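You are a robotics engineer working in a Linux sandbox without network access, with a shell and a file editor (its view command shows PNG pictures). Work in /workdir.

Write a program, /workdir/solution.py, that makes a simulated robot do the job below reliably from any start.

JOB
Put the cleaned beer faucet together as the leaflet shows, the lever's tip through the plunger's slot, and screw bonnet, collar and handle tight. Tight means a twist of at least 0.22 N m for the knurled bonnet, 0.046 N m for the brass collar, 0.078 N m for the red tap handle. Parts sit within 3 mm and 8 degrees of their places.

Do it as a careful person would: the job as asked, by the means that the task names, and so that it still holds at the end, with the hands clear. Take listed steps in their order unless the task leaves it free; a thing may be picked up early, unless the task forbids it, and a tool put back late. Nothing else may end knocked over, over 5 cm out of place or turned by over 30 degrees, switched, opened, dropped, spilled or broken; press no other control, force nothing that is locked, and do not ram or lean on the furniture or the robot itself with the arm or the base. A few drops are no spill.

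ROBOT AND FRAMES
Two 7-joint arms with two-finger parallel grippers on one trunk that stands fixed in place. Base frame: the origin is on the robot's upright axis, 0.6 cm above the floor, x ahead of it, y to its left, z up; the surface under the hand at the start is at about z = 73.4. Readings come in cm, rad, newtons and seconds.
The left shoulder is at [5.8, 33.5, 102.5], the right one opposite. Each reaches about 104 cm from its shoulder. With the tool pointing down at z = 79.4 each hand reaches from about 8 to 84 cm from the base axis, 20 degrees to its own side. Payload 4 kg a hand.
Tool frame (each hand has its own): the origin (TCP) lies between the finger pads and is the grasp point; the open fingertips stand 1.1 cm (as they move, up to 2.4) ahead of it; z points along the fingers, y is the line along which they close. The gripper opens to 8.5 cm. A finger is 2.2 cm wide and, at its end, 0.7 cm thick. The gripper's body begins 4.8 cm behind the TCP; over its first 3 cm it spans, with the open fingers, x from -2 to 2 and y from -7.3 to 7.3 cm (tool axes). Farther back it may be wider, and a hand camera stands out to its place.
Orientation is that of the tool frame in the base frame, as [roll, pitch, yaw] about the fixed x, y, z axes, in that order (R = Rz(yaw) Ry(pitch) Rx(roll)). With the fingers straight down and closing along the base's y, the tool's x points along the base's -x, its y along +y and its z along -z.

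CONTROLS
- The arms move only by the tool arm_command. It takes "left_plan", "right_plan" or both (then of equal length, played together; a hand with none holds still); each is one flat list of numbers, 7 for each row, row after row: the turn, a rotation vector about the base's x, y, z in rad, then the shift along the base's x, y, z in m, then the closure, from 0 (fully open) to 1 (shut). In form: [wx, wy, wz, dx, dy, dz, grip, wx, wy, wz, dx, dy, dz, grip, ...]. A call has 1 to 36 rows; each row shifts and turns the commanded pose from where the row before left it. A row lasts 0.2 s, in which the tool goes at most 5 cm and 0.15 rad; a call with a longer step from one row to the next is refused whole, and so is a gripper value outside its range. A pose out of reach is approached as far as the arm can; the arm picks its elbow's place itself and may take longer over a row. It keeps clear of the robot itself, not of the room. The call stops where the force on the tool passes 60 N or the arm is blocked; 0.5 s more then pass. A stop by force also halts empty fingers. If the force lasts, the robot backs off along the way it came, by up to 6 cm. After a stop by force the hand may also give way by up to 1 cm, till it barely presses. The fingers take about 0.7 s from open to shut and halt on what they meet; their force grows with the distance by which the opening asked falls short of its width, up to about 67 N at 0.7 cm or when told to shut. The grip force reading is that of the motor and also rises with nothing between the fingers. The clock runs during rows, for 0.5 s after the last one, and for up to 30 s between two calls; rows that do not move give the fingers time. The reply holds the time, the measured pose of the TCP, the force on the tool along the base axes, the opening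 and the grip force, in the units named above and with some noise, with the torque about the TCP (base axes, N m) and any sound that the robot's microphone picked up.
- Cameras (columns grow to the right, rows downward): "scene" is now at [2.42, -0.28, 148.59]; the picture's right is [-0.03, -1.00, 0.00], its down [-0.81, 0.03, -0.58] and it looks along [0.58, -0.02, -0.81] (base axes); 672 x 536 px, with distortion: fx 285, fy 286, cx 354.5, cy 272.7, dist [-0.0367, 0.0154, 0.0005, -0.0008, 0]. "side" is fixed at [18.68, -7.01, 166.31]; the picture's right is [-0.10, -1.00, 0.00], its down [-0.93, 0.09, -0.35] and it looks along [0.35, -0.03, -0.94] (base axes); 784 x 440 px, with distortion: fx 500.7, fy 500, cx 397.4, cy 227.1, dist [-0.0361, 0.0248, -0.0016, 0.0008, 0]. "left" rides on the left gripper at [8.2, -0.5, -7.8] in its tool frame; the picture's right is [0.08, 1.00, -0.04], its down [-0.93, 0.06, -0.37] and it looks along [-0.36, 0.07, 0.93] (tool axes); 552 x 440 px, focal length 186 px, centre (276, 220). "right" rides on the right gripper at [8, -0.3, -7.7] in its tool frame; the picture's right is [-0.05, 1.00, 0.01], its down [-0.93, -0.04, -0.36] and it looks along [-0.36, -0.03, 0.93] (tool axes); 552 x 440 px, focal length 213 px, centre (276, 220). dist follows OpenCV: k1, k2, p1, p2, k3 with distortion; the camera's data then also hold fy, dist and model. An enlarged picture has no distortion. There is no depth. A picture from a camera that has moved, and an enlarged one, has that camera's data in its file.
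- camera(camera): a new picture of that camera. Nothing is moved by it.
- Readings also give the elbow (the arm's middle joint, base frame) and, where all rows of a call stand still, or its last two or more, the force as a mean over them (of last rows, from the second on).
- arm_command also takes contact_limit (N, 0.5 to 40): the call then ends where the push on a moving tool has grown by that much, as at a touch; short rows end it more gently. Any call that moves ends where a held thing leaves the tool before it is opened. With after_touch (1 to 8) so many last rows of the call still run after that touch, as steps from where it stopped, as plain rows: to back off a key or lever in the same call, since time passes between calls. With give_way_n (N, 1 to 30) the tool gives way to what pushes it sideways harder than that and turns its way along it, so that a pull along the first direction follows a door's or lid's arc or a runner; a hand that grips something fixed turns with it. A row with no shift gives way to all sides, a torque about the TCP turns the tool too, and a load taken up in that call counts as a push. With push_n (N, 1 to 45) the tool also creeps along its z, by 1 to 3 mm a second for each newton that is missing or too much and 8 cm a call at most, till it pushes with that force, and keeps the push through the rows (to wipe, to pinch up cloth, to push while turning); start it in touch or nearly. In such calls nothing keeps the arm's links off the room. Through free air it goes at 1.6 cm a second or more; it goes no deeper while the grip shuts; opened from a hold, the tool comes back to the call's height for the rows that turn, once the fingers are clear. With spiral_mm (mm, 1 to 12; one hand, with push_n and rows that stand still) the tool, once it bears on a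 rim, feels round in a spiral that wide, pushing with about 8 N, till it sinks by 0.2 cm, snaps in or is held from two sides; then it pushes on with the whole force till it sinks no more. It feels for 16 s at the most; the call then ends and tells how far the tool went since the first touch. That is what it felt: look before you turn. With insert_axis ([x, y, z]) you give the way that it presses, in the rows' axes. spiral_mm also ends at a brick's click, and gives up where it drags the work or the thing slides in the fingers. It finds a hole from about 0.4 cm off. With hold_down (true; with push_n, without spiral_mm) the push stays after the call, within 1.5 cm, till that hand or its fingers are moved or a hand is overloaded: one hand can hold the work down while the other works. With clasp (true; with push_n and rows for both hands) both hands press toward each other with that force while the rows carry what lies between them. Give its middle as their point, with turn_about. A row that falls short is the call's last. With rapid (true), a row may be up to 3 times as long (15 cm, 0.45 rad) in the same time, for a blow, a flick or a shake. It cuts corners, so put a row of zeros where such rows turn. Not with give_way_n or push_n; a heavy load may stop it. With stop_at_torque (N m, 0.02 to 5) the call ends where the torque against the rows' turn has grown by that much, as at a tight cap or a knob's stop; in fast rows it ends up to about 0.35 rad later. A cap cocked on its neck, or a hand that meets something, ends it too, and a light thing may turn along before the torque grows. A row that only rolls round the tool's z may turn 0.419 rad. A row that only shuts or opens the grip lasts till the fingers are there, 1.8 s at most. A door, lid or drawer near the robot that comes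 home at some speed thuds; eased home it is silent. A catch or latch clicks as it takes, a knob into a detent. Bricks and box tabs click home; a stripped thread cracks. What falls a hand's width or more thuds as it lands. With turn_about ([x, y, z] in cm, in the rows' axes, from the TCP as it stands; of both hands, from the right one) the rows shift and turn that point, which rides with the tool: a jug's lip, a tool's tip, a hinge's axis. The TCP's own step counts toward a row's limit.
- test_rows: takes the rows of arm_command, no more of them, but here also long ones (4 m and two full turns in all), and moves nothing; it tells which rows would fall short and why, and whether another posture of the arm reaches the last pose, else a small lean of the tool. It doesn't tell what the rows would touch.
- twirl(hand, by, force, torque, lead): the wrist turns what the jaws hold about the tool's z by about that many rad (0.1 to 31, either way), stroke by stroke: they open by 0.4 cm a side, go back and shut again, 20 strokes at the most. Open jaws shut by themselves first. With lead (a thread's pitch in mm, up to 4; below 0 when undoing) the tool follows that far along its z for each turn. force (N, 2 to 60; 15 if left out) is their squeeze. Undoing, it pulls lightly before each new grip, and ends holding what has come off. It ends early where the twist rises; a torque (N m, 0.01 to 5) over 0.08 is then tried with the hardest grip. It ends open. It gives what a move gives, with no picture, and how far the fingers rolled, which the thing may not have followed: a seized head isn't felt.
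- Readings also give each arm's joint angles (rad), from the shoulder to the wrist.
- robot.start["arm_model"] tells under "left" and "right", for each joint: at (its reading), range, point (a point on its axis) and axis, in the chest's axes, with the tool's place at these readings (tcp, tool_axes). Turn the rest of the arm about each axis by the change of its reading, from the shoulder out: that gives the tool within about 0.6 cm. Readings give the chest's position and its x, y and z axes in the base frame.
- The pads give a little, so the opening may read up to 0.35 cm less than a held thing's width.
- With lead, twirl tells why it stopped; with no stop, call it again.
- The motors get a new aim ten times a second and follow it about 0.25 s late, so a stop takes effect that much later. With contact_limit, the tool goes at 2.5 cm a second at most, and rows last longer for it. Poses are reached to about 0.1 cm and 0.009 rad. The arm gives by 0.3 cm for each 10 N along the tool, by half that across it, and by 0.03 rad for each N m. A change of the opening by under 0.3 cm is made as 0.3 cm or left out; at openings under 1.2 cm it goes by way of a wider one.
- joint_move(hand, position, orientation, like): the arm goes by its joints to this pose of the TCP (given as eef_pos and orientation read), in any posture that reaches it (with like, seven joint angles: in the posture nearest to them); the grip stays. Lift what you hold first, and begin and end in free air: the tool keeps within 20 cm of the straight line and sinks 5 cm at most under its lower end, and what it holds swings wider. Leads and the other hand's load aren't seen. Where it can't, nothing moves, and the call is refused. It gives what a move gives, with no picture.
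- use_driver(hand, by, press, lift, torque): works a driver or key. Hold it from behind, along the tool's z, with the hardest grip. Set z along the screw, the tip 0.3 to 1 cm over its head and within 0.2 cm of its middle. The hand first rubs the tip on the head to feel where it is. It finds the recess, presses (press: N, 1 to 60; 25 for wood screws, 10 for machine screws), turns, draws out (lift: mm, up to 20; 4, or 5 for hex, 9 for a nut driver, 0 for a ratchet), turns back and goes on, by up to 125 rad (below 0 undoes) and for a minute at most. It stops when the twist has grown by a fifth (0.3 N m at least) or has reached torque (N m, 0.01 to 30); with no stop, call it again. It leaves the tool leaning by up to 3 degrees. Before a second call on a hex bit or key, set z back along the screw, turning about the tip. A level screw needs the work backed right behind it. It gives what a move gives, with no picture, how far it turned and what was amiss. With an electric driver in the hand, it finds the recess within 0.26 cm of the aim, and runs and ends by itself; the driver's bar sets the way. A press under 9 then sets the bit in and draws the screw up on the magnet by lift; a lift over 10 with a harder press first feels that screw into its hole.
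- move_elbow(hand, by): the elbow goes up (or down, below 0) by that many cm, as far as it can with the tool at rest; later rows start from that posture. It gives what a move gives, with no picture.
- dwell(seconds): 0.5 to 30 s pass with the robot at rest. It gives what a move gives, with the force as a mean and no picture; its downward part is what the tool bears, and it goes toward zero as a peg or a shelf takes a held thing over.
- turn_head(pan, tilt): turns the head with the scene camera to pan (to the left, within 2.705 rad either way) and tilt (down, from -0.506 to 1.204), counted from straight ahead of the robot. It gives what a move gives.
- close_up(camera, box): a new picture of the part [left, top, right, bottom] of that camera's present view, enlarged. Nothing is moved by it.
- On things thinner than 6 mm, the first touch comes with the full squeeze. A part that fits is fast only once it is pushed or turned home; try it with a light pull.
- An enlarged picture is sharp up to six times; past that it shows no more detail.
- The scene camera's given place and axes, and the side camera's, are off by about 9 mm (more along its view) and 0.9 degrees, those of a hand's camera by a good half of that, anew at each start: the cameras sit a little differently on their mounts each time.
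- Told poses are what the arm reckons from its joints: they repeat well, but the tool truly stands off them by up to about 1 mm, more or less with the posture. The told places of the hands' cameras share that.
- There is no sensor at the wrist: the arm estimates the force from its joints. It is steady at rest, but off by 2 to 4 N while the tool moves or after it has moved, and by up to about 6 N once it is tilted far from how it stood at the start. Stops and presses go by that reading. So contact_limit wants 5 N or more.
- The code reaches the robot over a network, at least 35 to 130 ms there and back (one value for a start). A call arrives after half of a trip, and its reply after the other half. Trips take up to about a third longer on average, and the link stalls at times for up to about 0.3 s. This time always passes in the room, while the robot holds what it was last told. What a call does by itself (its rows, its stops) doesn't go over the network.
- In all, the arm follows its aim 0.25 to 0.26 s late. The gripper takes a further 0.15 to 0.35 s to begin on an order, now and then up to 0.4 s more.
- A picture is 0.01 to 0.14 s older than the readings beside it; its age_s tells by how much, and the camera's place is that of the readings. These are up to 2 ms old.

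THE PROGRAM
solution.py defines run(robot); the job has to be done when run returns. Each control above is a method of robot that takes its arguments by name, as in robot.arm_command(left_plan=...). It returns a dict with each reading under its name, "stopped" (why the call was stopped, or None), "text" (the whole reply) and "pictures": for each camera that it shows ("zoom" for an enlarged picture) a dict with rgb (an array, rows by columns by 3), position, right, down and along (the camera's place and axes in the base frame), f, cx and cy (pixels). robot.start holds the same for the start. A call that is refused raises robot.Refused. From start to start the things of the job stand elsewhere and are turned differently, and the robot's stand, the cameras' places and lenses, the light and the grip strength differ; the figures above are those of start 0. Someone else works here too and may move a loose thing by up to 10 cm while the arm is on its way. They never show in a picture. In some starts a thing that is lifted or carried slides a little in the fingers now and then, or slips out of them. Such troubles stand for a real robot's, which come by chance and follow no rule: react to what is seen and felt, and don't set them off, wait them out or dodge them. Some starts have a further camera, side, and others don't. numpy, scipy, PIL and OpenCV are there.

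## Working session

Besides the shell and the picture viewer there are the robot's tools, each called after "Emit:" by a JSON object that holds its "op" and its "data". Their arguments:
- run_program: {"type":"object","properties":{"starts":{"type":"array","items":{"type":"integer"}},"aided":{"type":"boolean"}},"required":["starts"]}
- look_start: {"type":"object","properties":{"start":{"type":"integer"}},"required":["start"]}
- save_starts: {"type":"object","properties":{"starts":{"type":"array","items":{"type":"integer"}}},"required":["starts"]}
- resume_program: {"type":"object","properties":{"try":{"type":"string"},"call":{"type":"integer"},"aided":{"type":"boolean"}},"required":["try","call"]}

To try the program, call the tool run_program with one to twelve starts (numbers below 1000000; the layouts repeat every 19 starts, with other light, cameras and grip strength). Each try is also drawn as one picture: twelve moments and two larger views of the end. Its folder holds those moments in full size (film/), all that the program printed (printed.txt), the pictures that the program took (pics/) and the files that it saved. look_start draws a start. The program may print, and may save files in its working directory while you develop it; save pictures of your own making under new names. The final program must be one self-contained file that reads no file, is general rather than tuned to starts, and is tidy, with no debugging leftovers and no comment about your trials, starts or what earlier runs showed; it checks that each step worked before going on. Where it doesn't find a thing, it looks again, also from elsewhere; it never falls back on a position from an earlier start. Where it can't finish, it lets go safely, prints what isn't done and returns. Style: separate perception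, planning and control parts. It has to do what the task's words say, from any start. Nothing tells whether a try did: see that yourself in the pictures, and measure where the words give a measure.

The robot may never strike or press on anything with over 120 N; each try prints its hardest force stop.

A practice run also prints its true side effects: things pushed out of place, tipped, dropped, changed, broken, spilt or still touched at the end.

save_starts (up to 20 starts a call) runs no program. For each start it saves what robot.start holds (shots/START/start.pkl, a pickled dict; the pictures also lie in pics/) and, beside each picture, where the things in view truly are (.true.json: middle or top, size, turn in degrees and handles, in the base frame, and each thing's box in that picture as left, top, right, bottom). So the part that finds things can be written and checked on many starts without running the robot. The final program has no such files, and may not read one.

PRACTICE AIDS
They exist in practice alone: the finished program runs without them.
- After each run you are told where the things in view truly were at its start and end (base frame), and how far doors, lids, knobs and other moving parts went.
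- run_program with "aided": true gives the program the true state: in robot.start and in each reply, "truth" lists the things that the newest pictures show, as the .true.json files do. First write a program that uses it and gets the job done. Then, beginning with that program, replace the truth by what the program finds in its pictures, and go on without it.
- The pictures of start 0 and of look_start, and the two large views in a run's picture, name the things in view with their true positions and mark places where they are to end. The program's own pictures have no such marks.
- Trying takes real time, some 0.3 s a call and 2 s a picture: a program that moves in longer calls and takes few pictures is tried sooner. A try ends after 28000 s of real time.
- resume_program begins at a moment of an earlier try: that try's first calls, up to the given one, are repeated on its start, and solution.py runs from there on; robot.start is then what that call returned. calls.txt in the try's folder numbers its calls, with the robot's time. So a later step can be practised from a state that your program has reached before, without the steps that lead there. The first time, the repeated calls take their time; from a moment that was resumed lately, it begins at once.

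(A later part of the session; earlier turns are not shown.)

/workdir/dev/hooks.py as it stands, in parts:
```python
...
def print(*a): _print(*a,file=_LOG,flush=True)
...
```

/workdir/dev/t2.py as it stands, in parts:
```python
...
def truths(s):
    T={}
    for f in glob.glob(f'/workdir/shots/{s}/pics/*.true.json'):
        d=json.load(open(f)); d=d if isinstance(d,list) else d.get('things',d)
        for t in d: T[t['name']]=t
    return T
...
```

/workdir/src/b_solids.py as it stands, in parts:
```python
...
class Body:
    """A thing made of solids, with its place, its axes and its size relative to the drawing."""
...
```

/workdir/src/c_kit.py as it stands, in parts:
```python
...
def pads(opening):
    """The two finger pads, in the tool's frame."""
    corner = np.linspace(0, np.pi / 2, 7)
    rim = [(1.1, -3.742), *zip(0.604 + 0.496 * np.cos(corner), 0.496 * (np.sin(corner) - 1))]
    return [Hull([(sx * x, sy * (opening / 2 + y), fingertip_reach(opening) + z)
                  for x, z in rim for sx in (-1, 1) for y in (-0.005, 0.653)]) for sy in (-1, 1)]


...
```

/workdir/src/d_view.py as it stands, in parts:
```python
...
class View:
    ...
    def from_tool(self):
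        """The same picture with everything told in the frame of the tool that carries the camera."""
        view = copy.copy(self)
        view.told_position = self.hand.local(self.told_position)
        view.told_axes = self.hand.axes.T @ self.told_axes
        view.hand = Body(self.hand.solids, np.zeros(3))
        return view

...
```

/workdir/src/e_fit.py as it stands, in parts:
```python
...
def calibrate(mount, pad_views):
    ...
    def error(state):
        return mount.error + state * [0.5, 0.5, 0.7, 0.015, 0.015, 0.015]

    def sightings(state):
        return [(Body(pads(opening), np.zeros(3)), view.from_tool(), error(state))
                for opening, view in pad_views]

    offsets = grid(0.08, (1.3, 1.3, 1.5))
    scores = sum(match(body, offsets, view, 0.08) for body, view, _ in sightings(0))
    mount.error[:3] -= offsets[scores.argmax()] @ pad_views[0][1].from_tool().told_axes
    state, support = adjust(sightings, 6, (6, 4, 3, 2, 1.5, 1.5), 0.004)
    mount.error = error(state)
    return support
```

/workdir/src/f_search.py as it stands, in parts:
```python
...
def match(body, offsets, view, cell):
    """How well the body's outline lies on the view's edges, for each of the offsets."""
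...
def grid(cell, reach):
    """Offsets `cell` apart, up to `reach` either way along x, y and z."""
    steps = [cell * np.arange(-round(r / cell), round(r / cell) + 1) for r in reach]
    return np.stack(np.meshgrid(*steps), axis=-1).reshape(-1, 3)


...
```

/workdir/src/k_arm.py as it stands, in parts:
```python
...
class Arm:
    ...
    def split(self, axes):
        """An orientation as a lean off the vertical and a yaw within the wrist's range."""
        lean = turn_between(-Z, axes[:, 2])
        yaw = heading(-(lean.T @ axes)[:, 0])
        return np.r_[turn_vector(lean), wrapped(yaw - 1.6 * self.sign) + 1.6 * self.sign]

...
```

```bash
cd /workdir; cat src/k_arm.py dev/hooks.py dev/mk.sh dev/fitlib.py dev/util.py dev/m.py dev/t2.py dev/t4.py dev/x0.py
```

```text
# ======================================================================================
# Control: one arm with its camera
# ======================================================================================

class Setback(Exception):
    """A step did not work out; it may be tried again."""


class Arm:
    OPEN = 8.5

    def __init__(self, robot, side):
        self.robot, self.side = robot, side
        self.sign = 1 if side == "left" else -1
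        self.shoulder = np.array(robot.start["chest position"]) + [5.8, 33.5 * self.sign, 0]
        self.mount = Mount()
        self._read(robot.start)
        self.opening = min(self.width, self.OPEN)
        self.camera_seats = []
        picture = robot.start["pictures"].get(side) or robot.camera(camera=side)["pictures"][side]
        self.lens = lens_of(picture)
        self._view(picture)

    # ---- readings

    def _read(self, reply):
        def reading(name):
            return np.array(reply[f"{self.side}_{name}"], float)

        self.reply = reply
        self.position = reading("eef_pos")
        self.axes = Rotation.from_euler("xyz", reading("orientation")).as_matrix()
        self.force = reading("mean force" if f"{self.side}_mean force" in reply else "force")
        self.moment, self.joints = reading("moment"), reading("joint angles")
        self.width, self.squeeze = float(reading("width")), float(reading("gripper_force"))
        return reply

    def call(self, control, **arguments):
        reply = self._read(getattr(self.robot, control)(**arguments))
        trace(self, control, arguments)  # DEV
        return reply

    # ---- camera

    def _view(self, picture):
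        view = View(picture, self.mount)
        self.camera_seats.append(self.axes.T @ np.c_[view.told_axes, view.told_position - self.position])
        seat = np.median(self.camera_seats, axis=0)
        self.camera_axes, self.camera_place = Rotation.from_matrix(seat[:, :3]).as_matrix(), seat[:, 3]
        axes = view.told_axes @ self.camera_axes.T
        view.hand = Body(gripper(round(self.width, 1)), view.told_position - axes @ self.camera_place, axes)
        keep(self, view, picture)  # DEV
        return view

    def look(self, point, span):
        """An enlarged picture that shows at least `span` cm round the point."""
        seen = ((point - self.position) @ self.axes - self.camera_place) @ self.camera_axes
        seen = (seen - self.mount.error[:3]) @ turn(self.mount.error[3:])
        reply = self.robot.close_up(camera=self.side, box=zoom_box(self.lens, seen, span))
        return self._view(reply["pictures"]["zoom"])

    # ---- moves

    def split(self, axes):
        """An orientation as a lean off the vertical and a yaw within the wrist's range."""
        lean = turn_between(-Z, axes[:, 2])
        yaw = heading(-(lean.T @ axes)[:, 0])
        return np.r_[turn_vector(lean), wrapped(yaw - 1.6 * self.sign) + 1.6 * self.sign]

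    def rows(self, stations, step):
        """Rows that lead from the present pose through the given (position, axes) stations."""
        rows, position, axes = [], self.position, self.axes
        for goal, goal_axes in stations:
            start, end = self.split(axes), self.split(goal_axes)
            swing = length((end - start)[:3]) + abs(end[3] - start[3])
            count = int(np.ceil(max(length(goal - position) / step, swing / 0.14, 1)))
            for k in range(1, count + 1):
                between = start + (end - start) * k / count
                following = turn(between[:3]) @ pointing_down(between[3])
                rows.append(np.r_[turn_vector(following @ axes.T), (goal - position) / count / 100])
                axes = following
            position = goal
        return rows

    def play(self, rows, **options):
        closure = float(np.clip(1 - self.opening / self.OPEN, 0, 1))
        for first in range(0, len(rows), 36):
            plan = [float(v) for row in rows[first:first + 36] for v in (*row, closure)]
            reply = self.call("arm_command", **{f"{self.side}_plan": plan}, **options)
            if reply["stopped"]:
                break
        return reply

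    def rest(self, rows=2, **options):
        return self.play([np.zeros(6)] * rows, **options)

    def follow(self, stations, step=4.5, rest=0):
        """Go through stations in free air."""
        reply = self.play(self.rows(stations, step) + [np.zeros(6)] * rest)
        goal, axes = stations[-1]
        if reply["stopped"]:
            raise Setback(reply["stopped"])
        if length(goal - self.position) > 0.8 or length(turn_vector(axes @ self.axes.T)) > 0.06:
            raise Setback(f"the {self.side} hand fell short of its goal")

    def move(self, position, axes=None, step=4.5, rest=0):
        self.follow([(np.array(position, float), self.axes if axes is None else axes)], step, rest)

    def settle(self, position, axes, tolerance=0.025):
        """Take out what is left of the pose error after a move."""
        for _ in range(4):
            shift, spin = position - self.position, turn_vector(axes @ self.axes.T)
            if length(shift) < tolerance and length(spin) < 0.006:
                return
            self.play(self.rows([(position, axes)], 1.0) + [np.zeros(6)])

    def shift(self, by, step=0.5, rest=0, **options):
        count = int(np.ceil(max(length(by) / step, 1)))
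        return self.play([np.r_[0, 0, 0, np.asarray(by) / count / 100]] * count
                         + [np.zeros(6)] * rest, **options)

    def jaws(self, opening, rest=2):
        self.opening = opening
        self.rest(rest)


def pointing_down(yaw):
    return turn(Z * yaw) @ DOWN


def zoom_box(lens, seen, span):
    """The part of a camera's view that holds `span` cm round a point given in its axes."""
    f, centre, size = lens
    middle = centre + f * seen[:2] / seen[2]
    zoom = np.clip(size[1] * seen[2] ** 2 / (2 * span * f * length(seen)), 1.05, 6)
    half = size / zoom / 2
    middle = np.clip(middle, half, size - half)
    return [float(v) for v in (*(middle - half), *(middle + half))]


def lens_of(picture):
    return picture["f"], np.array([picture["cx"], picture["cy"]]), np.array(np.shape(picture["rgb"])[1::-1])


class Head:
    """The scene camera on the head."""

    def __init__(self, robot):
        self.robot, self.mount = robot, Mount()
        robot.turn_head(pan=0.0, tilt=0.9)
        self.picture = robot.camera(camera="scene")["pictures"]["scene"]

    def look(self, point, span):
        eye, axes = View(self.picture, self.mount).pose()
        box = zoom_box(lens_of(self.picture), (point - eye) @ axes, span)
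        picture = self.robot.close_up(camera="scene", box=box)["pictures"]["zoom"]
        view = View(picture, self.mount)
        keep(None, view, picture)  # DEV
        return view



import pickle
np.set_printoptions(precision=3, suppress=True, linewidth=220)
_LOG=open('log.txt','w'); _print=print
def print(*a): _print(*a,file=_LOG,flush=True)
KEPT=[]; TAG=['']; TRUTH={}
SKIP=('t:','left_','right_','chest','head pan','left joints','right joints')
def trace(arm, control, a):
    r=arm.reply
    for t in r.get('truth',[]) or []: TRUTH[t['name']]=t
    extra=' | '.join(l for l in r['text'].split('\n') if not l.startswith(SKIP))
    opts={k:(np.round(v,3).tolist() if not isinstance(v,(str,bool)) else v) for k,v in a.items() if not k.endswith('_plan') and k!='hand'}
    plan=a.get(arm.side+'_plan'); d=''
    if plan: P=np.reshape(plan,(-1,7)); d='n%d d%s'%(len(P),np.round(P[:,3:6].sum(0)*100,2))
    s=arm.split(arm.axes)
    print(f"  [{r['t']:.1f}] {arm.side[0]} {control if control!='arm_command' else ''} {d} {opts or ''} p{np.round(arm.position,2)} lean{np.round(s[:2],3)} yaw{s[3]:.3f} f{np.round(arm.force,1)} mz{arm.moment[2]:.2f} w{arm.width} g{arm.squeeze} {extra}")
def keep(arm, view, picture):
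    d={k:v for k,v in picture.items() if k!='rgb'}
    KEPT.append(dict(pic=d,tag=TAG[0],side=arm.side if arm else 'scene',p=arm.position if arm else None,R=arm.axes if arm else None,w=arm.width if arm else None,hand=(view.hand.position,view.hand.axes) if arm else None,e=view.mount.error.copy(),sum=int(view.rgb.sum()),truth=dict(TRUTH)))
    view.number=len(KEPT)-1
def dump(): pickle.dump(KEPT,open('kept.pkl','wb'))
def tag(t): TAG[0]=t; print('##',t)
def true(name):
    t=TRUTH.get(name); print('   TRUE',name,t and (t['centre'],t['yaw'],t['tilt'],t['foot_top_z'],{k:v for k,v in t.items() if k not in('name','centre','yaw','tilt','foot_top_z','size','box')})); return t
#!/bin/bash
cd /workdir; cat src/[a-z]_*.py dev/hooks.py "$@" > solution.py; python3 -m py_compile solution.py; date
import sys,pickle; sys.path.insert(0,'/workdir/dev')
import glob
for _f in sorted(glob.glob('/workdir/src/[a-z]_*.py')): exec(compile(open(_f).read(),_f,'exec'))
from util import montage, load
np.set_printoptions(precision=3, suppress=True, linewidth=200)
def overlay(view,bodies,screens=(),k=1,gap=4.0,crop=None):
    im=cv2.resize(view.rgb,None,fx=k,fy=k,interpolation=cv2.INTER_CUBIC)
    allp=[]
    for b in bodies:
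        t=Trace(b,view,4,[x for x in list(bodies)+list(screens) if x is not b],gap)
        if not len(t.local): continue
        o,w=t.nearest_edges(2)
        for p,oo,ww in zip(t.pixels,o,w):
            q=(p+.5)*k-.5; allp.append(q)
            im[int(round(q[1])),int(round(q[0]))]=(0,255,0) if abs(oo)<1.2 and ww>.2 else (255,0,255)
            if k>1: cv2.circle(im,(int(round(q[0]*16)),int(round(q[1]*16))),12,(0,255,0) if abs(oo)<1.2 and ww>.2 else (255,0,255),-1,cv2.LINE_AA,4)
    if crop and allp:
        allp=np.array(allp); a=np.maximum(allp.min(0)-crop,0).astype(int); b=(allp.max(0)+crop).astype(int); im=im[a[1]:b[1],a[0]:b[0]]
    return im
def genfit(make,x0,sig,spreads=(8,5,3,2,1.5,1.5),verbose=True):
    """make(x)-> list of (body,view,error,screens). Slow generic fit, shape may depend on x."""
    from scipy.spatial import cKDTree
    x=np.array(x0,float); sig=np.array(sig,float)
    for sp in spreads:
        items=make(x); tr=[]
        for b,v,e,sc in items:
            v.mount.error=e; t=Trace(b,v,int(2*sp+2),sc); tr.append((t,)+t.nearest_edges(sp))
        J=[]
        for i in range(len(x)):
            h=sig[i]*1e-3; x2=x.copy(); x2[i]+=h; col=[]
            for (b,v,e,sc),(t,o,w),(b0,_,e0,_) in zip(make(x2),tr,items):
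                loc=t.local
                if b.solids is not b0.solids and len(loc):
                    v.mount.error=e0
                    if not hasattr(t,'idx'):
                        t.eye=b0.local(v.eye); t.sp=5*v.pixel_size(b0.position)
                        t.raw=[s.origin+s.edges((t.eye-s.origin)@s.axes,t.sp)[0]@s.axes.T for s in b0.solids if s.drawn]
                        t.idx=cKDTree(np.vstack(t.raw)).query(loc)[1]
                    raw=[]
                    for s,s0,r0 in zip([s for s in b.solids if s.drawn],[s for s in b0.solids if s.drawn],t.raw):
                        same=np.array_equal(s.origin,s0.origin) and (np.array_equal(s.profile,s0.profile) if hasattr(s,'profile') else np.array_equal(s.corners,s0.corners))
                        r=r0 if same else s.origin+s.edges((t.eye-s.origin)@s.axes,t.sp)[0]@s.axes.T
                        raw.append(r if r.shape==r0.shape and np.abs(r-r0).max(initial=0)<50*h else r0)
                    loc=np.vstack(raw)[t.idx]
                col.append(((v.project(b.at(loc),e)-t.pixels)*t.normals).sum(1)/1e-3)
            J.append(np.concatenate(col))
        J=np.array(J).T; o=np.concatenate([a[1] for a in tr]); w=np.concatenate([a[2] for a in tr])
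        d=np.zeros(len(x)); z=(x-x0)/sig
        for it in range(8):
            r=o-J@d; ww=w/(1+(r/(sp*.4))**2)**2*.1
            H=J.T@(J*ww[:,None])+np.eye(len(x)); d=np.linalg.solve(H,J.T@(ww*o)-z)
        x=x+d*sig; r=o-J@d
        if verbose: print(sp,'n',len(o),'inl',round(float((w*(abs(r)<1.2)).mean()),3),'rms',round(float(np.sqrt((ww*r*r).sum()/ww.sum())),3))
    for b,v,e,sc in make(x): v.mount.error=e
    return x,np.sqrt(np.diag(np.linalg.inv(H)))*sig
def kept(run):
    """views of a run, matched to the saved pictures"""
    import json
    from PIL import Image
    d=glob.glob(f'/workdir/runs/{run}')[0]; K=pickle.load(open(d+'/kept.pkl','rb'))
    files=sorted(glob.glob(d+'/pics/*.png'),key=lambda f:int(f.split('/')[-1].split('_')[0]))
    meta=[json.load(open(f[:-4]+'.json')) for f in files]; out=[]; used=set()
    for i,k in enumerate(K):
        for j,(f,m) in enumerate(zip(files,meta)):
            if j not in used and m['f']==k['pic']['f'] and m['cx']==k['pic']['cx'] and m['cy']==k['pic']['cy'] and np.allclose(m['position'],k['pic']['position']) and m.get('age_s')==k['pic'].get('age_s'):
                used.add(j); mt=Mount(); mt.error=k['e']; v=View(dict(k['pic'],rgb=np.array(Image.open(f).convert('RGB'))),mt)
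                v.k=k; v.tag=k['tag']; v.side=k['side']; v.width=k['w']; v.file=f; v.number=i; v.truth=k['truth']; out.append(v)
                if k['side']!='scene': v.hand=Body(gripper(round(k['w'],1)),*(k.get('hand') or (k['p'],k['R'])))
                break
    return out
import json, numpy as np
from PIL import Image
def load(p):
    d=json.load(open(p+'.json')); 
    for k in ('position','right','down','along'): d[k]=np.array(d[k],float)
    d['rgb']=np.array(Image.open(p+'.png').convert('RGB')); return d
def ray(c,u,v):
    d=c['along']+c['right']*(u-c['cx'])/c['f']+c['down']*(v-c['cy'])/c.get('fy',c['f']); return c['position'],d/np.linalg.norm(d)
def tri(rays):
    A=np.zeros((3,3));b=np.zeros(3)
    for o,d in rays:
        M=np.eye(3)-np.outer(d,d);A+=M;b+=M@o
    p=np.linalg.solve(A,b); return p,[round(float(np.linalg.norm(np.cross(p-o,d))),3) for o,d in rays]
def montage(files,out,cols=3,scale=1.0,label=True):
    from PIL import ImageDraw
    ims=[Image.open(f).convert('RGB') if isinstance(f,str) else Image.fromarray(f) for f in files]
    w=max(i.width for i in ims);h=max(i.height for i in ims)
    w=int(w*scale);h=int(h*scale)
    W=Image.new('RGB',(w*min(cols,len(ims)),h*((len(ims)+cols-1)//cols)))
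    for i,m in enumerate(ims):
        m=m.resize((int(m.width*scale),int(m.height*scale)),Image.LANCZOS)
        if label: 
            t=files[i].split('/')[-1][:-4] if isinstance(files[i],str) else str(i)
            if isinstance(label,list): t=str(label[i])
            d=ImageDraw.Draw(m); d.rectangle([0,0,6*len(t)+4,12],fill=(0,0,0)); d.text((2,0),t,fill=(255,255,0))
        W.paste(m,(w*(i%cols),h*(i//cols)))
    W.save(out)
import sys,glob; sys.path.insert(0,'/workdir/dev')
from util import montage
# usage: m.py run cols scale ids...
run=glob.glob(f'/workdir/runs/{sys.argv[1]}*')[0]
fs=[]
for i in sys.argv[4:]:
    if '-' in i and i[0].isdigit():
        a,b=map(int,i.split('-')); fs+=[f for f in sorted(glob.glob(run+'/pics/*.png'),key=lambda f:int(f.split('/')[-1].split('_')[0])) if a<=int(f.split('/')[-1].split('_')[0])<=b]
    elif i.isdigit(): fs+=sorted(glob.glob(run+f'/pics/{int(i):03d}_*.png'))
    else: fs+=sorted(glob.glob(run+'/'+i))
montage(fs,'/workdir/tmp/m.png',int(sys.argv[2]),float(sys.argv[3])); print(len(fs))
from fitlib import *
import time,json
def truths(s):
    T={}
    for f in glob.glob(f'/workdir/shots/{s}/pics/*.true.json'):
        d=json.load(open(f)); d=d if isinstance(d,list) else d.get('things',d)
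        for t in d: T[t['name']]=t
    return T
if __name__=='__main__':
  ims=[];out={}
  for s in range(int(sys.argv[1]),20,2):
    V=[v for v in kept('00[67]_start%d'%s) if v.tag=='survey']; T=truths(s); t0=time.time(); res={}
    for name,S,z,cell in (('faucet',FAUCET,FAUCET_HEIGHT,.55),('board',LOADED_BOARD,.8,.7)):
        c=[]
        for v,y in zip(V,(27,-27)):
            for b in search([Body(S,[60,y,74+z],A) for A in yaws(40)],[v],cell,(24,32,0),np.pi/20,.045): c.append((0,b,v))
        c.sort(key=lambda a:-a[1].support-a[0]); b=c[0][1]; res[name]=b
        print(s,name,b.position,'%.0f s%.2f'%(np.degrees(heading(b.axes[:,0])),b.scale),[round(a[1].support,2) for a in c[:4]],(T['drying board']['centre'],T['drying board']['yaw']) if name=='board' and 'drying board' in T else '','%.1fs'%(time.time()-t0),flush=True)
from fitlib import *
import time
ims=[]
for s in range(20):
    K=kept('00[67]_start%d'%s)
    for side in ('left','right'):
        V=[v for v in K if v.tag=='fingers' and v.side==side]; m=Mount(); t=time.time()
        for v in V: v.mount=m
        sup=calibrate(m,[(v.width,v) for v in V]); print(s,side,m.error[:3],np.degrees(m.error[3:]),'%.2f %.1fs'%(sup,time.time()-t),[v.width for v in V])
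        ims.append((sup,[overlay(v.from_tool(),[Body(pads(v.width),np.zeros(3))]) for v in V]))
ims.sort(key=lambda a:a[0]); montage(sum([a[1] for a in ims[:2]+ims[-1:]],[]),'../tmp/m.png',3,1)
def setup(robot):
    L,R=Arm(robot,'left'),Arm(robot,'right')
    L.mount.error=np.r_[-0.193,0.247,0.717,np.radians([-0.452,-0.205,0.384])]; R.mount.error=np.r_[0.114,0.409,-0.796,np.radians([0.715,-0.391,0.348])]
    for t in robot.start.get('truth',[]): TRUTH[t['name']]=t
    return L,R,Body(FAUCET_HEAD,[57.12,-12.95,81.13],turn(Z*-1.56))
def show(name,b): print('  FIT',name,b.position,'rot',turn_vector(b.axes),'ax',b.axes[:,0],b.axis,'s%.3f sup%.2f'%(b.scale,b.support)); return b
def tool(a): return Body([],a.position,a.axes)
def in_tool(a,b): return Body(b.solids,(b.position-a.position)@a.axes,a.axes.T@b.axes,b.scale)
def in_base(a,b): return Body(b.solids,a.position+a.axes@b.position,a.axes@b.axes,b.scale)
def pose_for(held,position,axes):
    A=axes@held.axes.T; return position-A@held.position,A
def go(a,p,A): a.move(p,A,rest=1); a.settle(np.array(p,float),A)
def pick(a,name,solids,foot,yaw,dia,tip,grip=.35,extra=1.0):
    tag(name); B=Body(solids,foot); A=pointing_down(yaw); a.opening=dia+extra; h=tip+fingertip_reach(dia)
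    a.move(np.r_[a.position[:2],max(a.position[2],95)]); a.move(np.r_[foot[:2],95],A)
    a.move(B.at([0,0,h+4]),A,rest=1); v=a.look(B.at([0,0,tip/2]),2+tip/3); B=show(name,fit(B,[v],[.3,.3,.03],spreads=(12,8,5,3,2,1.5)))
    a.move(B.at([0,0,h]),A,step=2,rest=1); a.jaws(dia-grip,4); H=in_tool(a,B); a.move(a.position+Z*2,step=1); a.move(np.r_[a.position[:2],89+h],rest=1); true(name)
    v=a.look(in_base(a,H).at([0,0,tip/2]),2+tip/3); return show('held',fit(H,[v.from_tool()],.1,.04))
def upright(H,yaw): A=pointing_down(yaw); return turn_between(A@H.axis,Z)@A
def over(a,H,F,z,yaw):
    A=upright(H,yaw); a.move(F.at([0,0,8])-A@H.position-A[:,0]*3,A,rest=1); v=a.look(F.at([0,0,3]),3.5)
    S=Body(LEVER[:1],F.at([0,0,-.51])); F2=show('faucet',fit(F,[v],[.2,.2,.05],[0,0,.02],screens=[S,in_base(a,H)])); S=Body(LEVER[:1],F2.at([0,0,-.51]))
    S=show('stem',fit(S,[v],.03,.03,screens=[F2,in_base(a,H)])); print('   top',F2.local(S.at([0,0,6.38])))
    for k in range(2): a.move(F2.at([0,0,z])-A@H.position+Z*.5*(1-k),A,rest=1)
    a.look(F.at([0,0,5]),2.5); return F2
def lower(a,H,F,ds,lim=6):
    f0=a.force[2]
    for d in ds:
        r=a.shift(-Z*d,step=.15,rest=2,contact_limit=lim); print('   at',F.local(in_base(a,H).position))
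        if r['stopped'] or a.force[2]-f0>4.5: break
```

```bash
cd /workdir; export OMP_NUM_THREADS=1; python3 - <<'E'
s=open('src/e_fit.py').read()
s=s.replace('''    def sightings(state):
        return [(Body(pads(opening), np.zeros(3)), view.from_tool(), error(state))
                for opening, view in pad_views]

    offsets = grid(0.08, (1.3, 1.3, 1.5))
    scores = sum(match(body, offsets, view, 0.08) for body, view, _ in sightings(0))
    mount.error[:3] -= offsets[scores.argmax()] @ pad_views[0][1].from_tool().told_axes
''','''    def sightings(state):
        return [(body, view, error(state)) for body, view in pairs]

    pairs = [(Body(pads(opening), np.zeros(3)), view.from_tool()) for opening, view in pad_views]
    for _, view in pairs:
        view.hand = None
    offsets = grid(0.08, (1.3, 1.3, 1.5))
    scores = sum(match(body, offsets, view, 0.08) for body, view in pairs)
    mount.error[:3] -= offsets[scores.argmax()] @ pairs[0][1].told_axes
''')
open('src/e_fit.py','w').write(s)
E
cd dev; python3 t4.py; cat e3.py e4.py
```

```text
0 left [-0.196  0.251  0.713] [-0.477 -0.226  0.362] 0.82 0.8s [8.53, 8.53, 2.01]
0 right [ 0.115  0.411 -0.791] [ 0.725 -0.302  0.415] 0.85 0.6s [8.53, 8.53, 2.01]
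1 left [-0.002 -0.486 -0.056] [-0.355  0.316 -0.256] 0.83 0.6s [8.51, 8.51, 2.05]
1 right [-0.547  0.455  0.244] [ 0.095  0.058 -0.375] 0.85 0.6s [8.51, 8.51, 2.05]
2 left [-0.183  0.5   -0.132] [-0.272  0.355  0.209] 0.68 0.6s [8.53, 8.53, 2.03]
2 right [ 0.28  -0.894  0.289] [ 0.     0.697 -0.263] 0.64 0.6s [8.53, 8.53, 1.95]
3 left [ 0.014  0.673 -1.052] [-0.276  0.59   0.517] 0.72 0.6s [8.51, 8.51, 1.99]
3 right [-0.117  0.377 -0.04 ] [-0.096  0.005  0.155] 0.57 0.6s [8.51, 8.51, 1.99]
4 left [0.149 0.45  0.769] [ 0.291  0.133 -0.272] 0.84 0.6s [8.52, 8.52, 2.01]
4 right [-0.143  0.006  0.438] [ 0.404 -0.378 -0.214] 0.86 0.7s [8.52, 8.52, 2.01]
5 left [-0.023  0.092 -0.803] [-0.332  0.639 -0.252] 0.75 0.6s [8.52, 8.52, 2.04]
5 right [-0.123  0.036 -0.143] [-0.28  -0.044  0.683] 0.66 0.6s [8.52, 8.52, 1.99]
6 left [-0.188  0.316 -0.781] [-0.351 -0.126  0.245] 0.80 0.7s [8.52, 8.52, 1.96]
6 right [-0.118  0.102 -0.457] [-0.379  0.484 -0.082] 0.80 0.6s [8.52, 8.52, 2.0]
7 left [ 0.597  0.092 -0.288] [-0.795 -0.145 -0.101] 0.77 0.6s [8.53, 8.53, 2.02]
7 right [ 0.112  0.185 -0.375] [-0.136  0.17  -0.042] 0.78 0.7s [8.53, 8.53, 2.05]
8 left [-0.267  0.334  1.198] [-0.289 -0.095  0.198] 0.74 0.6s [8.51, 8.51, 2.0]
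8 right [-0.281  0.032 -0.273] [0.401 0.307 0.462] 0.80 0.6s [8.51, 8.51, 2.04]
9 left [-0.239 -0.56   0.392] [-0.128  0.195  0.456] 0.77 0.6s [8.53, 8.53, 2.0]
9 right [-0.596  0.466 -0.598] [-0.246  0.444  0.207] 0.83 0.6s [8.53, 8.53, 2.04]
10 left [-0.532 -0.249 -0.101] [0.187 0.184 0.136] 0.84 0.7s [8.52, 8.52, 2.04]
10 right [0.333 0.104 0.461] [ 0.14  -0.163  0.189] 0.67 0.6s [8.52, 8.52, 1.96]
11 left [ 0.398 -0.112 -0.309] [-0.817  0.42   0.198] 0.75 0.6s [8.51, 8.51, 1.96]
11 right [0.09  0.964 1.043] [-0.25   0.004  0.011] 0.74 0.6s [8.51, 8.51, 2.04]
12 left [-0.091 -0.516  0.689] [-0.15   0.296  0.407] 0.87 0.6s [8.53, 8.53, 2.0]
12 right [0.237 0.309 0.784] [ 0.062  0.335 -0.459] 0.54 0.6s [8.53, 8.53, 1.95]
13 left [-0.027  0.37  -0.737] [-0.092 -0.171 -0.145] 0.82 0.8s [8.51, 8.51, 2.04]
13 right [-0.231  0.015 -0.588] [0.192 0.154 0.041] 0.82 0.6s [8.51, 8.51, 2.0]
14 left [ 0.243  0.206 -0.322] [0.356 0.107 0.159] 0.70 0.6s [8.51, 8.51, 2.01]
14 right [1.012 0.134 0.058] [-0.097  0.926 -0.399] 0.73 0.6s [8.51, 8.51, 2.01]
15 left [-0.064  0.017 -0.262] [-0.316 -0.362 -0.25 ] 0.78 0.5s [8.53, 8.53, 1.99]
15 right [ 0.206 -0.273  0.475] [-0.333 -0.373  0.504] 0.66 0.5s [8.53, 8.53, 1.99]
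16 left [ 0.164 -0.549 -0.007] [ 0.722 -0.138 -0.337] 0.81 0.6s [8.51, 8.51, 2.05]
16 right [-0.108 -0.454  0.581] [-0.294 -0.001  0.552] 0.71 0.6s [8.51, 8.51, 1.98]
17 left [ 0.145 -0.378 -0.835] [0.087 0.377 0.005] 0.79 0.6s [8.51, 8.51, 1.99]
17 right [ 0.351 -0.107  0.908] [-0.282  0.285 -0.212] 0.88 0.6s [8.51, 8.51, 1.96]
18 left [ 0.048  0.397 -0.371] [-0.09   0.416 -0.429] 0.81 0.7s [8.53, 8.53, 2.05]
18 right [ 0.338  0.053 -0.514] [ 0.157 -0.137  0.111] 0.83 0.6s [8.53, 8.53, 2.0]
19 left [0.877 0.188 0.437] [0.391 0.092 0.531] 0.67 0.6s [8.52, 8.52, 1.96]
19 right [-0.265 -0.077  0.416] [ 0.409 -0.013 -0.467] 0.91 0.7s [8.52, 8.52, 1.96]
def run(robot):
    L,R=Arm(robot,'left'),Arm(robot,'right')
    for a in (L,R):
        a.move([36,a.sign*24,90],DOWN,rest=2); tag('fingers')
        for w in (8.5,2.0):
            if w<8: a.jaws(w,3)
            for sg in ((-1,1) if w>3 else (0,)): a.look(a.position+a.axes@[0.3,sg*(w/2+.3),(-.9 if w>3 else .3)],2.5)
        a.move([30,a.sign*46,100],DOWN)
    H=Head(robot); tag('survey')
    for y in (27,-27): H.look(np.array([57,y,74.]),23)
    tag('leaflet'); H.look(np.array([88,(robot.start['left_eef_pos'][1]+robot.start['right_eef_pos'][1])/2-10,86.]),28)
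    dump()
def run(robot):
    L,R=Arm(robot,'left'),Arm(robot,'right')
    L.mount.error=np.r_[-0.193,0.247,0.717,np.radians([-0.452,-0.205,0.384])]; R.mount.error=np.r_[0.114,0.409,-0.796,np.radians([0.715,-0.391,0.348])]
    N=np.array([56.96,-12.9,81.2]); tag('faucet')
    for off,yaw in (((0,0,8),0),((-7,0,6),0),((7,0,7),0),((0,-8,7),-1.57),((0,0,8),-1.57),((0,-3,7),-3.14),((0,-3,7),-4.5),((0,-9,6),-4.5),((0,-9,1),-4.5)):
        R.move(N+off,pointing_down(yaw),rest=3); R.look(N,3.3)
        if off[2]>6: R.look(N-[0,0,6],6)
    R.move(N+[0,-12,10]); P=np.array([59.7,-33.4,75.5]); tag('plunger')
    for off,yaw in (((0,0,8),-3.14),((0,0,7),-1.57),((0,-8,7),-1.57),((-3,0,5),0),((7,0,7),0)):
        R.move(P+off,pointing_down(yaw),rest=3); R.look(P,3.6)
    B=np.array([49.4,11.2,74.7]); L.call('dwell',seconds=.5)
    for off,yaw in (((0,0,15),0),((0,0,15),1.57),((0,0,15),3.1)):
        tag('board'); L.move(B+off,pointing_down(yaw),rest=3); L.look(B,8)
        for n in ('ball lever','red tap handle','knurled bonnet','brass collar'): tag(n); L.look(np.array(TRUTH[n]['centre']),3.3)
    L.move(B+[-12,0,15],DOWN); L.move(B+[-12,0,4],DOWN,rest=3)
    for n in ('ball lever','red tap handle','knurled bonnet','brass collar','black ball washer'): tag(n); L.look(np.array(TRUTH[n]['centre']),4.3)
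    dump()
```

View /workdir/tmp/m.png

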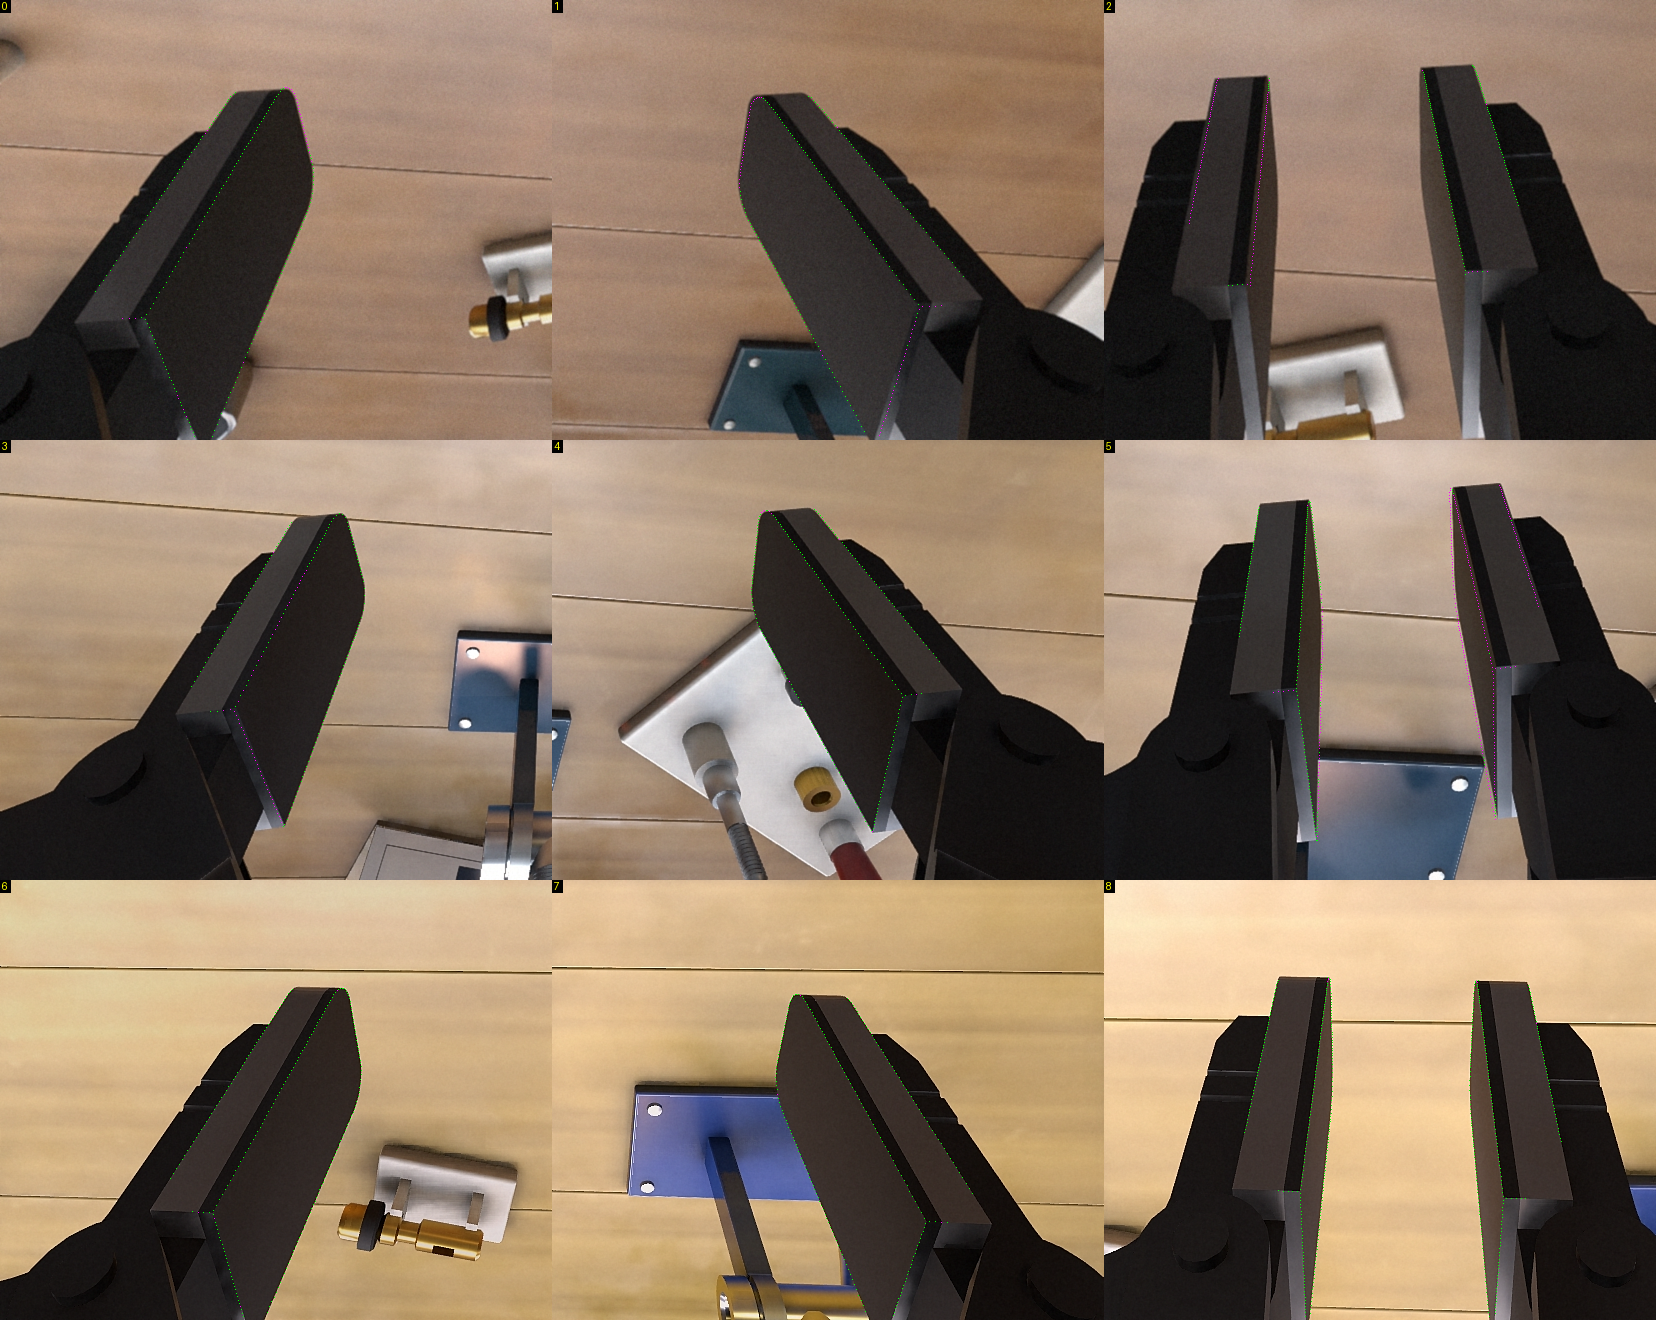

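View /workdir/start0/pics/000_scene.png

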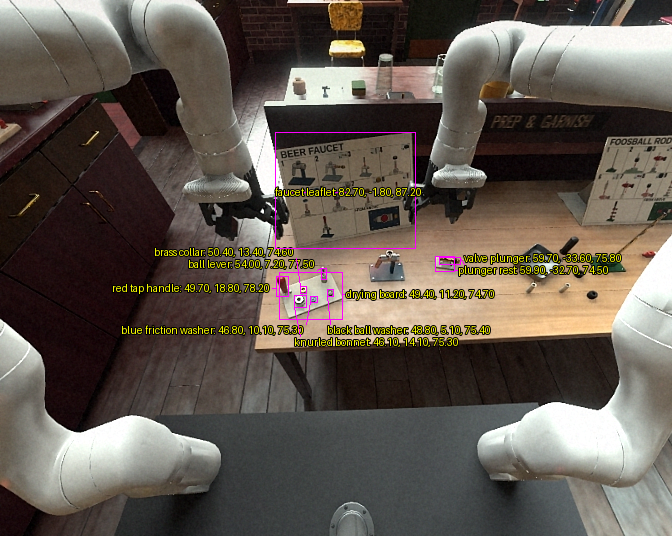

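```bash
cd /workdir; export OMP_NUM_THREADS=1; cat layouts.txt | head -60; cat dev/t3.py; cd dev; python3 - <<'E'
from t2 import *
for s in range(20):
    T=truths(s)
    print(s,[(n.split()[-1][:5],T[n]['centre'],T[n]['yaw']) for n in ('drying board','valve plunger','faucet leaflet') if n in T])
print(T['faucet leaflet'])
E
```

```text
START 0 ['scene', 'right', 'left', 'side'] [42.48, 17.68, 107.89] [50.55, -20.07, 103.36] [-0.035, 0.948] [285, 213, 186, 501]
   ball lever             [54.0, 7.2, 77.5] [1.4, 1.4, 6.4] -69.0 0 [74.3, 80.7] 
   black ball washer      [48.8, 5.1, 75.4] [1.8, 1.9, 0.5] -57.0 0 [75.1, 75.6] 
   blue friction washer   [46.8, 10.1, 75.3] [1.8, 1.9, 0.3] -65.0 0 [75.1, 75.4] 
   brass collar           [50.4, 13.4, 74.6] [1.8, 1.9, 1.0] 43.0 0 [74.1, 75.1] 
   drying board           [49.4, 11.2, 74.7] [16.9, 10.9, 2.7] -69.0 0 [73.3, 76.0] 
   faucet leaflet         [82.7, -1.8, 87.2] [43.7, 20.0, 27.6] -78.0 0 [73.3, 101.0] 
   knurled bonnet         [46.1, 14.1, 75.3] [2.9, 3.0, 2.2] -115.0 0 [74.1, 76.4] 
   plunger rest           [59.9, -32.7, 74.5] [6.4, 4.4, 2.3] -103.0 0 [73.3, 75.6] 
   red tap handle         [49.7, 18.8, 78.2] [2.5, 2.5, 8.0] 97.0 0 [74.1, 82.2] 
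   valve plunger          [59.7, -33.6, 75.8] [6.3, 1.9, 1.9] -103.0 0 [74.8, 76.7] 
START 1 ['scene', 'right', 'left', 'side'] [47.79, 25.87, 101.36] [43.53, -14.76, 110.0] [0.164, 0.958] [380, 186, 202, 599]
   ball lever             [55.2, 12.3, 77.3] [1.4, 1.4, 6.1] -50.0 0 [74.2, 80.3] 
   black ball washer      [51.2, 9.0, 75.2] [1.7, 1.8, 0.5] 130.0 0 [75.0, 75.5] 
   blue friction washer   [47.8, 12.9, 75.1] [1.7, 1.8, 0.3] 140.0 0 [75.0, 75.3] 
   brass collar           [50.6, 17.1, 74.5] [1.7, 1.8, 1.0] 21.0 0 [74.1, 75.0] 
   drying board           [49.8, 14.6, 74.6] [16.2, 10.5, 2.6] -50.0 0 [73.3, 75.9] 
   knurled bonnet         [43.7, 14.9, 75.1] [2.8, 2.9, 2.1] 48.0 0 [74.1, 76.2] 
   red tap handle         [47.2, 20.5, 77.9] [2.4, 2.4, 7.7] -162.0 0 [74.1, 81.8] 
   valve plunger          [72.3, -19.2, 75.6] [6.0, 1.8, 1.8] -75.0 0 [74.7, 76.5] 
START 2 ['scene', 'right', 'left', 'side'] [47.63, 26.16, 105.54] [44.07, -13.06, 111.21] [0.091, 0.757] [327, 190, 218, 470]
   ball lever             [50.7, 13.4, 78.0] [1.4, 1.4, 6.4] -95.0 0 [74.8, 81.2] 
   black ball washer      [45.1, 13.8, 75.8] [1.8, 1.9, 0.5] -106.0 0 [75.6, 76.1] 
   blue friction washer   [45.6, 19.2, 75.7] [1.8, 1.9, 0.3] 88.0 0 [75.6, 75.9] 
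   brass collar           [51.0, 20.9, 75.1] [1.8, 1.9, 1.0] 56.0 0 [74.6, 75.6] 
   drying board           [48.4, 19.1, 75.1] [17.0, 11.0, 2.7] -95.0 0 [73.8, 76.5] 
   knurled bonnet         [45.2, 23.9, 75.7] [3.0, 3.0, 2.2] -85.0 0 [74.6, 76.8] 
   plunger rest           [60.5, -27.9, 74.9] [6.4, 4.4, 2.3] -56.0 0 [73.8, 76.1] 
   red tap handle         [50.4, 26.6, 78.6] [2.5, 2.5, 8.1] -62.0 0 [74.6, 82.6] 
   valve plunger          [61.0, -28.7, 76.2] [6.3, 1.9, 1.9] -56.0 0 [75.3, 77.2] 
START 3 ['scene', 'right', 'left', 'side'] [37.56, 2.28, 110.92] [48.5, -49.07, 105.9] [-0.349, 0.88] [370, 211, 214, 579]
   ball lever             [58.6, -14.3, 77.7] [1.5, 1.5, 6.5] -136.0 0 [74.5, 80.9] 
   black ball washer      [54.5, -10.2, 75.5] [1.8, 1.9, 0.5] -150.0 0 [75.3, 75.8] 
   blue friction washer   [58.7, -6.5, 75.4] [1.8, 1.9, 0.3] -129.0 0 [75.3, 75.6] 
   brass collar           [62.5, -8.4, 74.8] [1.8, 1.9, 1.0] 60.0 0 [74.3, 75.3] 
   drying board           [60.6, -8.4, 74.8] [17.2, 11.1, 2.7] -136.0 0 [73.5, 76.2] 
   knurled bonnet         [63.8, -2.9, 75.4] [3.0, 3.1, 2.3] -160.0 0 [74.3, 76.5] 
   plunger rest           [61.4, -44.7, 74.6] [6.5, 4.4, 2.3] -107.0 0 [73.5, 75.8] 
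   red tap handle         [66.6, -6.6, 78.4] [2.5, 2.5, 8.2] 49.0 0 [74.3, 82.4] 
   scrap tray             [57.6, -73.5, 74.9] [12.2, 9.8, 2.8] -95.0 0 [73.5, 76.2] 
   valve plunger          [61.1, -45.7, 75.9] [6.4, 1.9, 1.9] -107.0 0 [75.0, 76.9] 
   white spacer           [35.3, -69.1, 75.1] [1.4, 1.5, 3.3] -83.0 0 [73.5, 76.8] 
START 4 ['scene', 'right', 'left', 'side'] [46.48, 28.12, 103.15] [42.4, -17.8, 110.38] [-0.115, 0.644] [337, 206, 188, 617]
   ball lever             [70.4, 10.3, 79.1] [1.5, 1.5, 6.8] -99.0 0 [75.7, 82.5] 
   black ball washer      [64.4, 11.3, 76.8] [1.9, 2.0, 0.5] 113.0 0 [76.5, 77.1] 
   blue friction washer   [65.4, 16.9, 76.7] [1.9, 2.0, 0.3] 84.0 0 [76.5, 76.9] 
   brass collar           [71.5, 14.3, 76.0] [1.9, 2.0, 1.1] -95.0 0 [75.5, 76.5] 
   drying board           [68.3, 16.6, 76.1] [18.1, 11.7, 2.9] -99.0 0 [74.6, 77.5] 
   knurled bonnet         [64.9, 23.1, 76.7] [3.2, 3.2, 2.4] -153.0 0 [75.5, 77.8] 
   plunger rest           [69.4, -22.9, 75.8] [6.8, 4.7, 2.4] -65.0 0 [74.6, 77.1] 
   red tap handle         [71.9, 23.6, 79.8] [2.7, 2.7, 8.6] 175.0 0 [75.5, 84.1] 
   valve plunger          [69.9, -23.8, 77.2] [6.7, 2.0, 2.0] -65.0 0 [76.2, 78.2] 
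   white spacer           [51.3, -44.8, 76.4] [1.3, 1.4, 3.5] -83.0 0 [74.6, 78.1] 
START 5 ['scene', 'right', 'left', 'side'] [44.91, 9.88, 106.01] [42.23, -18.19, 110.62] [-0.173, 1.005] [409, 180, 216, 593]
   ball lever             [73.4, 2.5, 77.9] [1.4, 1.4, 6.1] -46.0 0 [74.8, 80.9] 
   black ball washer      [69.6, -1.3, 75.8] [1.7, 1.8, 0.5] -25.0 0 [75.6, 76.0] 
   blue friction washer   [66.0, 2.5, 75.7] [1.7, 1.8, 0.3] -36.0 0 [75.6, 75.9] 
   brass collar           [69.9, 5.4, 75.1] [1.7, 1.8, 1.0] -23.0 0 [74.6, 75.6] 
   drying board           [67.8, 4.4, 75.1] [16.3, 10.6, 2.6] -46.0 0 [73.8, 76.4] 
   knurled bonnet         [63.7, 5.5, 75.7] [2.8, 2.9, 2.1] -121.0 0 [74.6, 76.7] 
from fitlib import *
ims=[]
for s,i in ((8,0),(2,0),(18,0)):
    v=[v for v in kept('00[67]_start%d'%s) if v.tag=='survey'][i]; print(v.pixel_size(np.array([60,10,75])),v.grain)
    m=edge_maps(v,3.5); ims.append(v.rgb)
    ims.append(cv2.resize(np.uint8(255*np.clip(np.stack([m[0],m[4],m[8]],-1)+.5*m[6][...,None]*[0,1,1],0,1)),None,fx=3.5,fy=3.5,interpolation=0))
montage(ims[::2]+ims[1::2],'../tmp/m.png',3,.95)
0 [('board', [49.4, 11.2, 74.7], -69.0), ('plung', [59.7, -33.6, 75.8], -103.0), ('leafl', [82.7, -1.8, 87.2], -78.0)]
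1 [('board', [49.8, 14.6, 74.6], -50.0), ('plung', [72.3, -19.2, 75.6], -75.0)]
2 [('board', [48.4, 19.1, 75.1], -95.0), ('plung', [61.0, -28.7, 76.2], -56.0)]
3 [('board', [60.6, -8.4, 74.8], -136.0), ('plung', [61.1, -45.7, 75.9], -107.0)]
4 [('board', [68.3, 16.6, 76.1], -99.0), ('plung', [69.9, -23.8, 77.2], -65.0)]
5 [('board', [67.8, 4.4, 75.1], -46.0), ('plung', [61.4, -37.0, 76.2], -93.0)]
6 [('board', [51.3, 7.3, 76.2], -71.0), ('plung', [59.6, -27.4, 77.3], -59.0)]
7 [('board', [57.9, 15.2, 76.2], -75.0), ('plung', [50.1, -25.9, 77.2], -94.0)]
8 [('board', [56.7, 33.6, 75.2], -81.0), ('plung', [78.0, -14.0, 76.3], -100.0)]
9 [('board', [58.1, 21.5, 75.9], -124.0), ('plung', [53.3, -16.4, 77.0], -44.0), ('leafl', [93.0, -5.6, 87.5], -103.0)]
10 [('board', [56.7, 27.2, 75.4], -79.0), ('plung', [55.8, -19.6, 76.4], -103.0)]
11 [('board', [70.1, 11.0, 75.8], -73.0), ('plung', [55.9, -30.3, 76.9], -109.0), ('leafl', [89.7, -20.0, 87.1], -110.0)]
12 [('board', [63.7, 12.7, 75.0], -111.0), ('plung', [57.9, -26.4, 76.1], -80.0)]
13 [('board', [42.6, 19.5, 75.0], -122.0), ('plung', [59.0, -24.1, 76.1], -54.0)]
14 [('board', [50.6, 1.4, 75.1], -133.0), ('plung', [53.5, -37.8, 76.2], -108.0)]
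15 [('board', [54.3, 4.3, 76.0], -89.0), ('plung', [56.1, -39.7, 77.1], -98.0)]
16 [('board', [68.8, 2.5, 75.8], -71.0), ('plung', [63.1, -37.9, 76.9], -98.0)]
17 [('board', [49.3, 19.8, 75.5], -58.0), ('plung', [61.0, -25.2, 76.6], -75.0), ('leafl', [81.1, -17.5, 88.2], -93.0)]
18 [('board', [48.9, 28.5, 74.4], -63.0), ('plung', [69.0, -15.9, 75.5], -40.0)]
19 [('board', [49.4, 11.2, 74.7], -69.0), ('plung', [59.7, -33.6, 75.8], -103.0)]Traceback (most recent call last):
  File "<stdin>", line 5, in <module>
KeyError: 'faucet leaflet'
```

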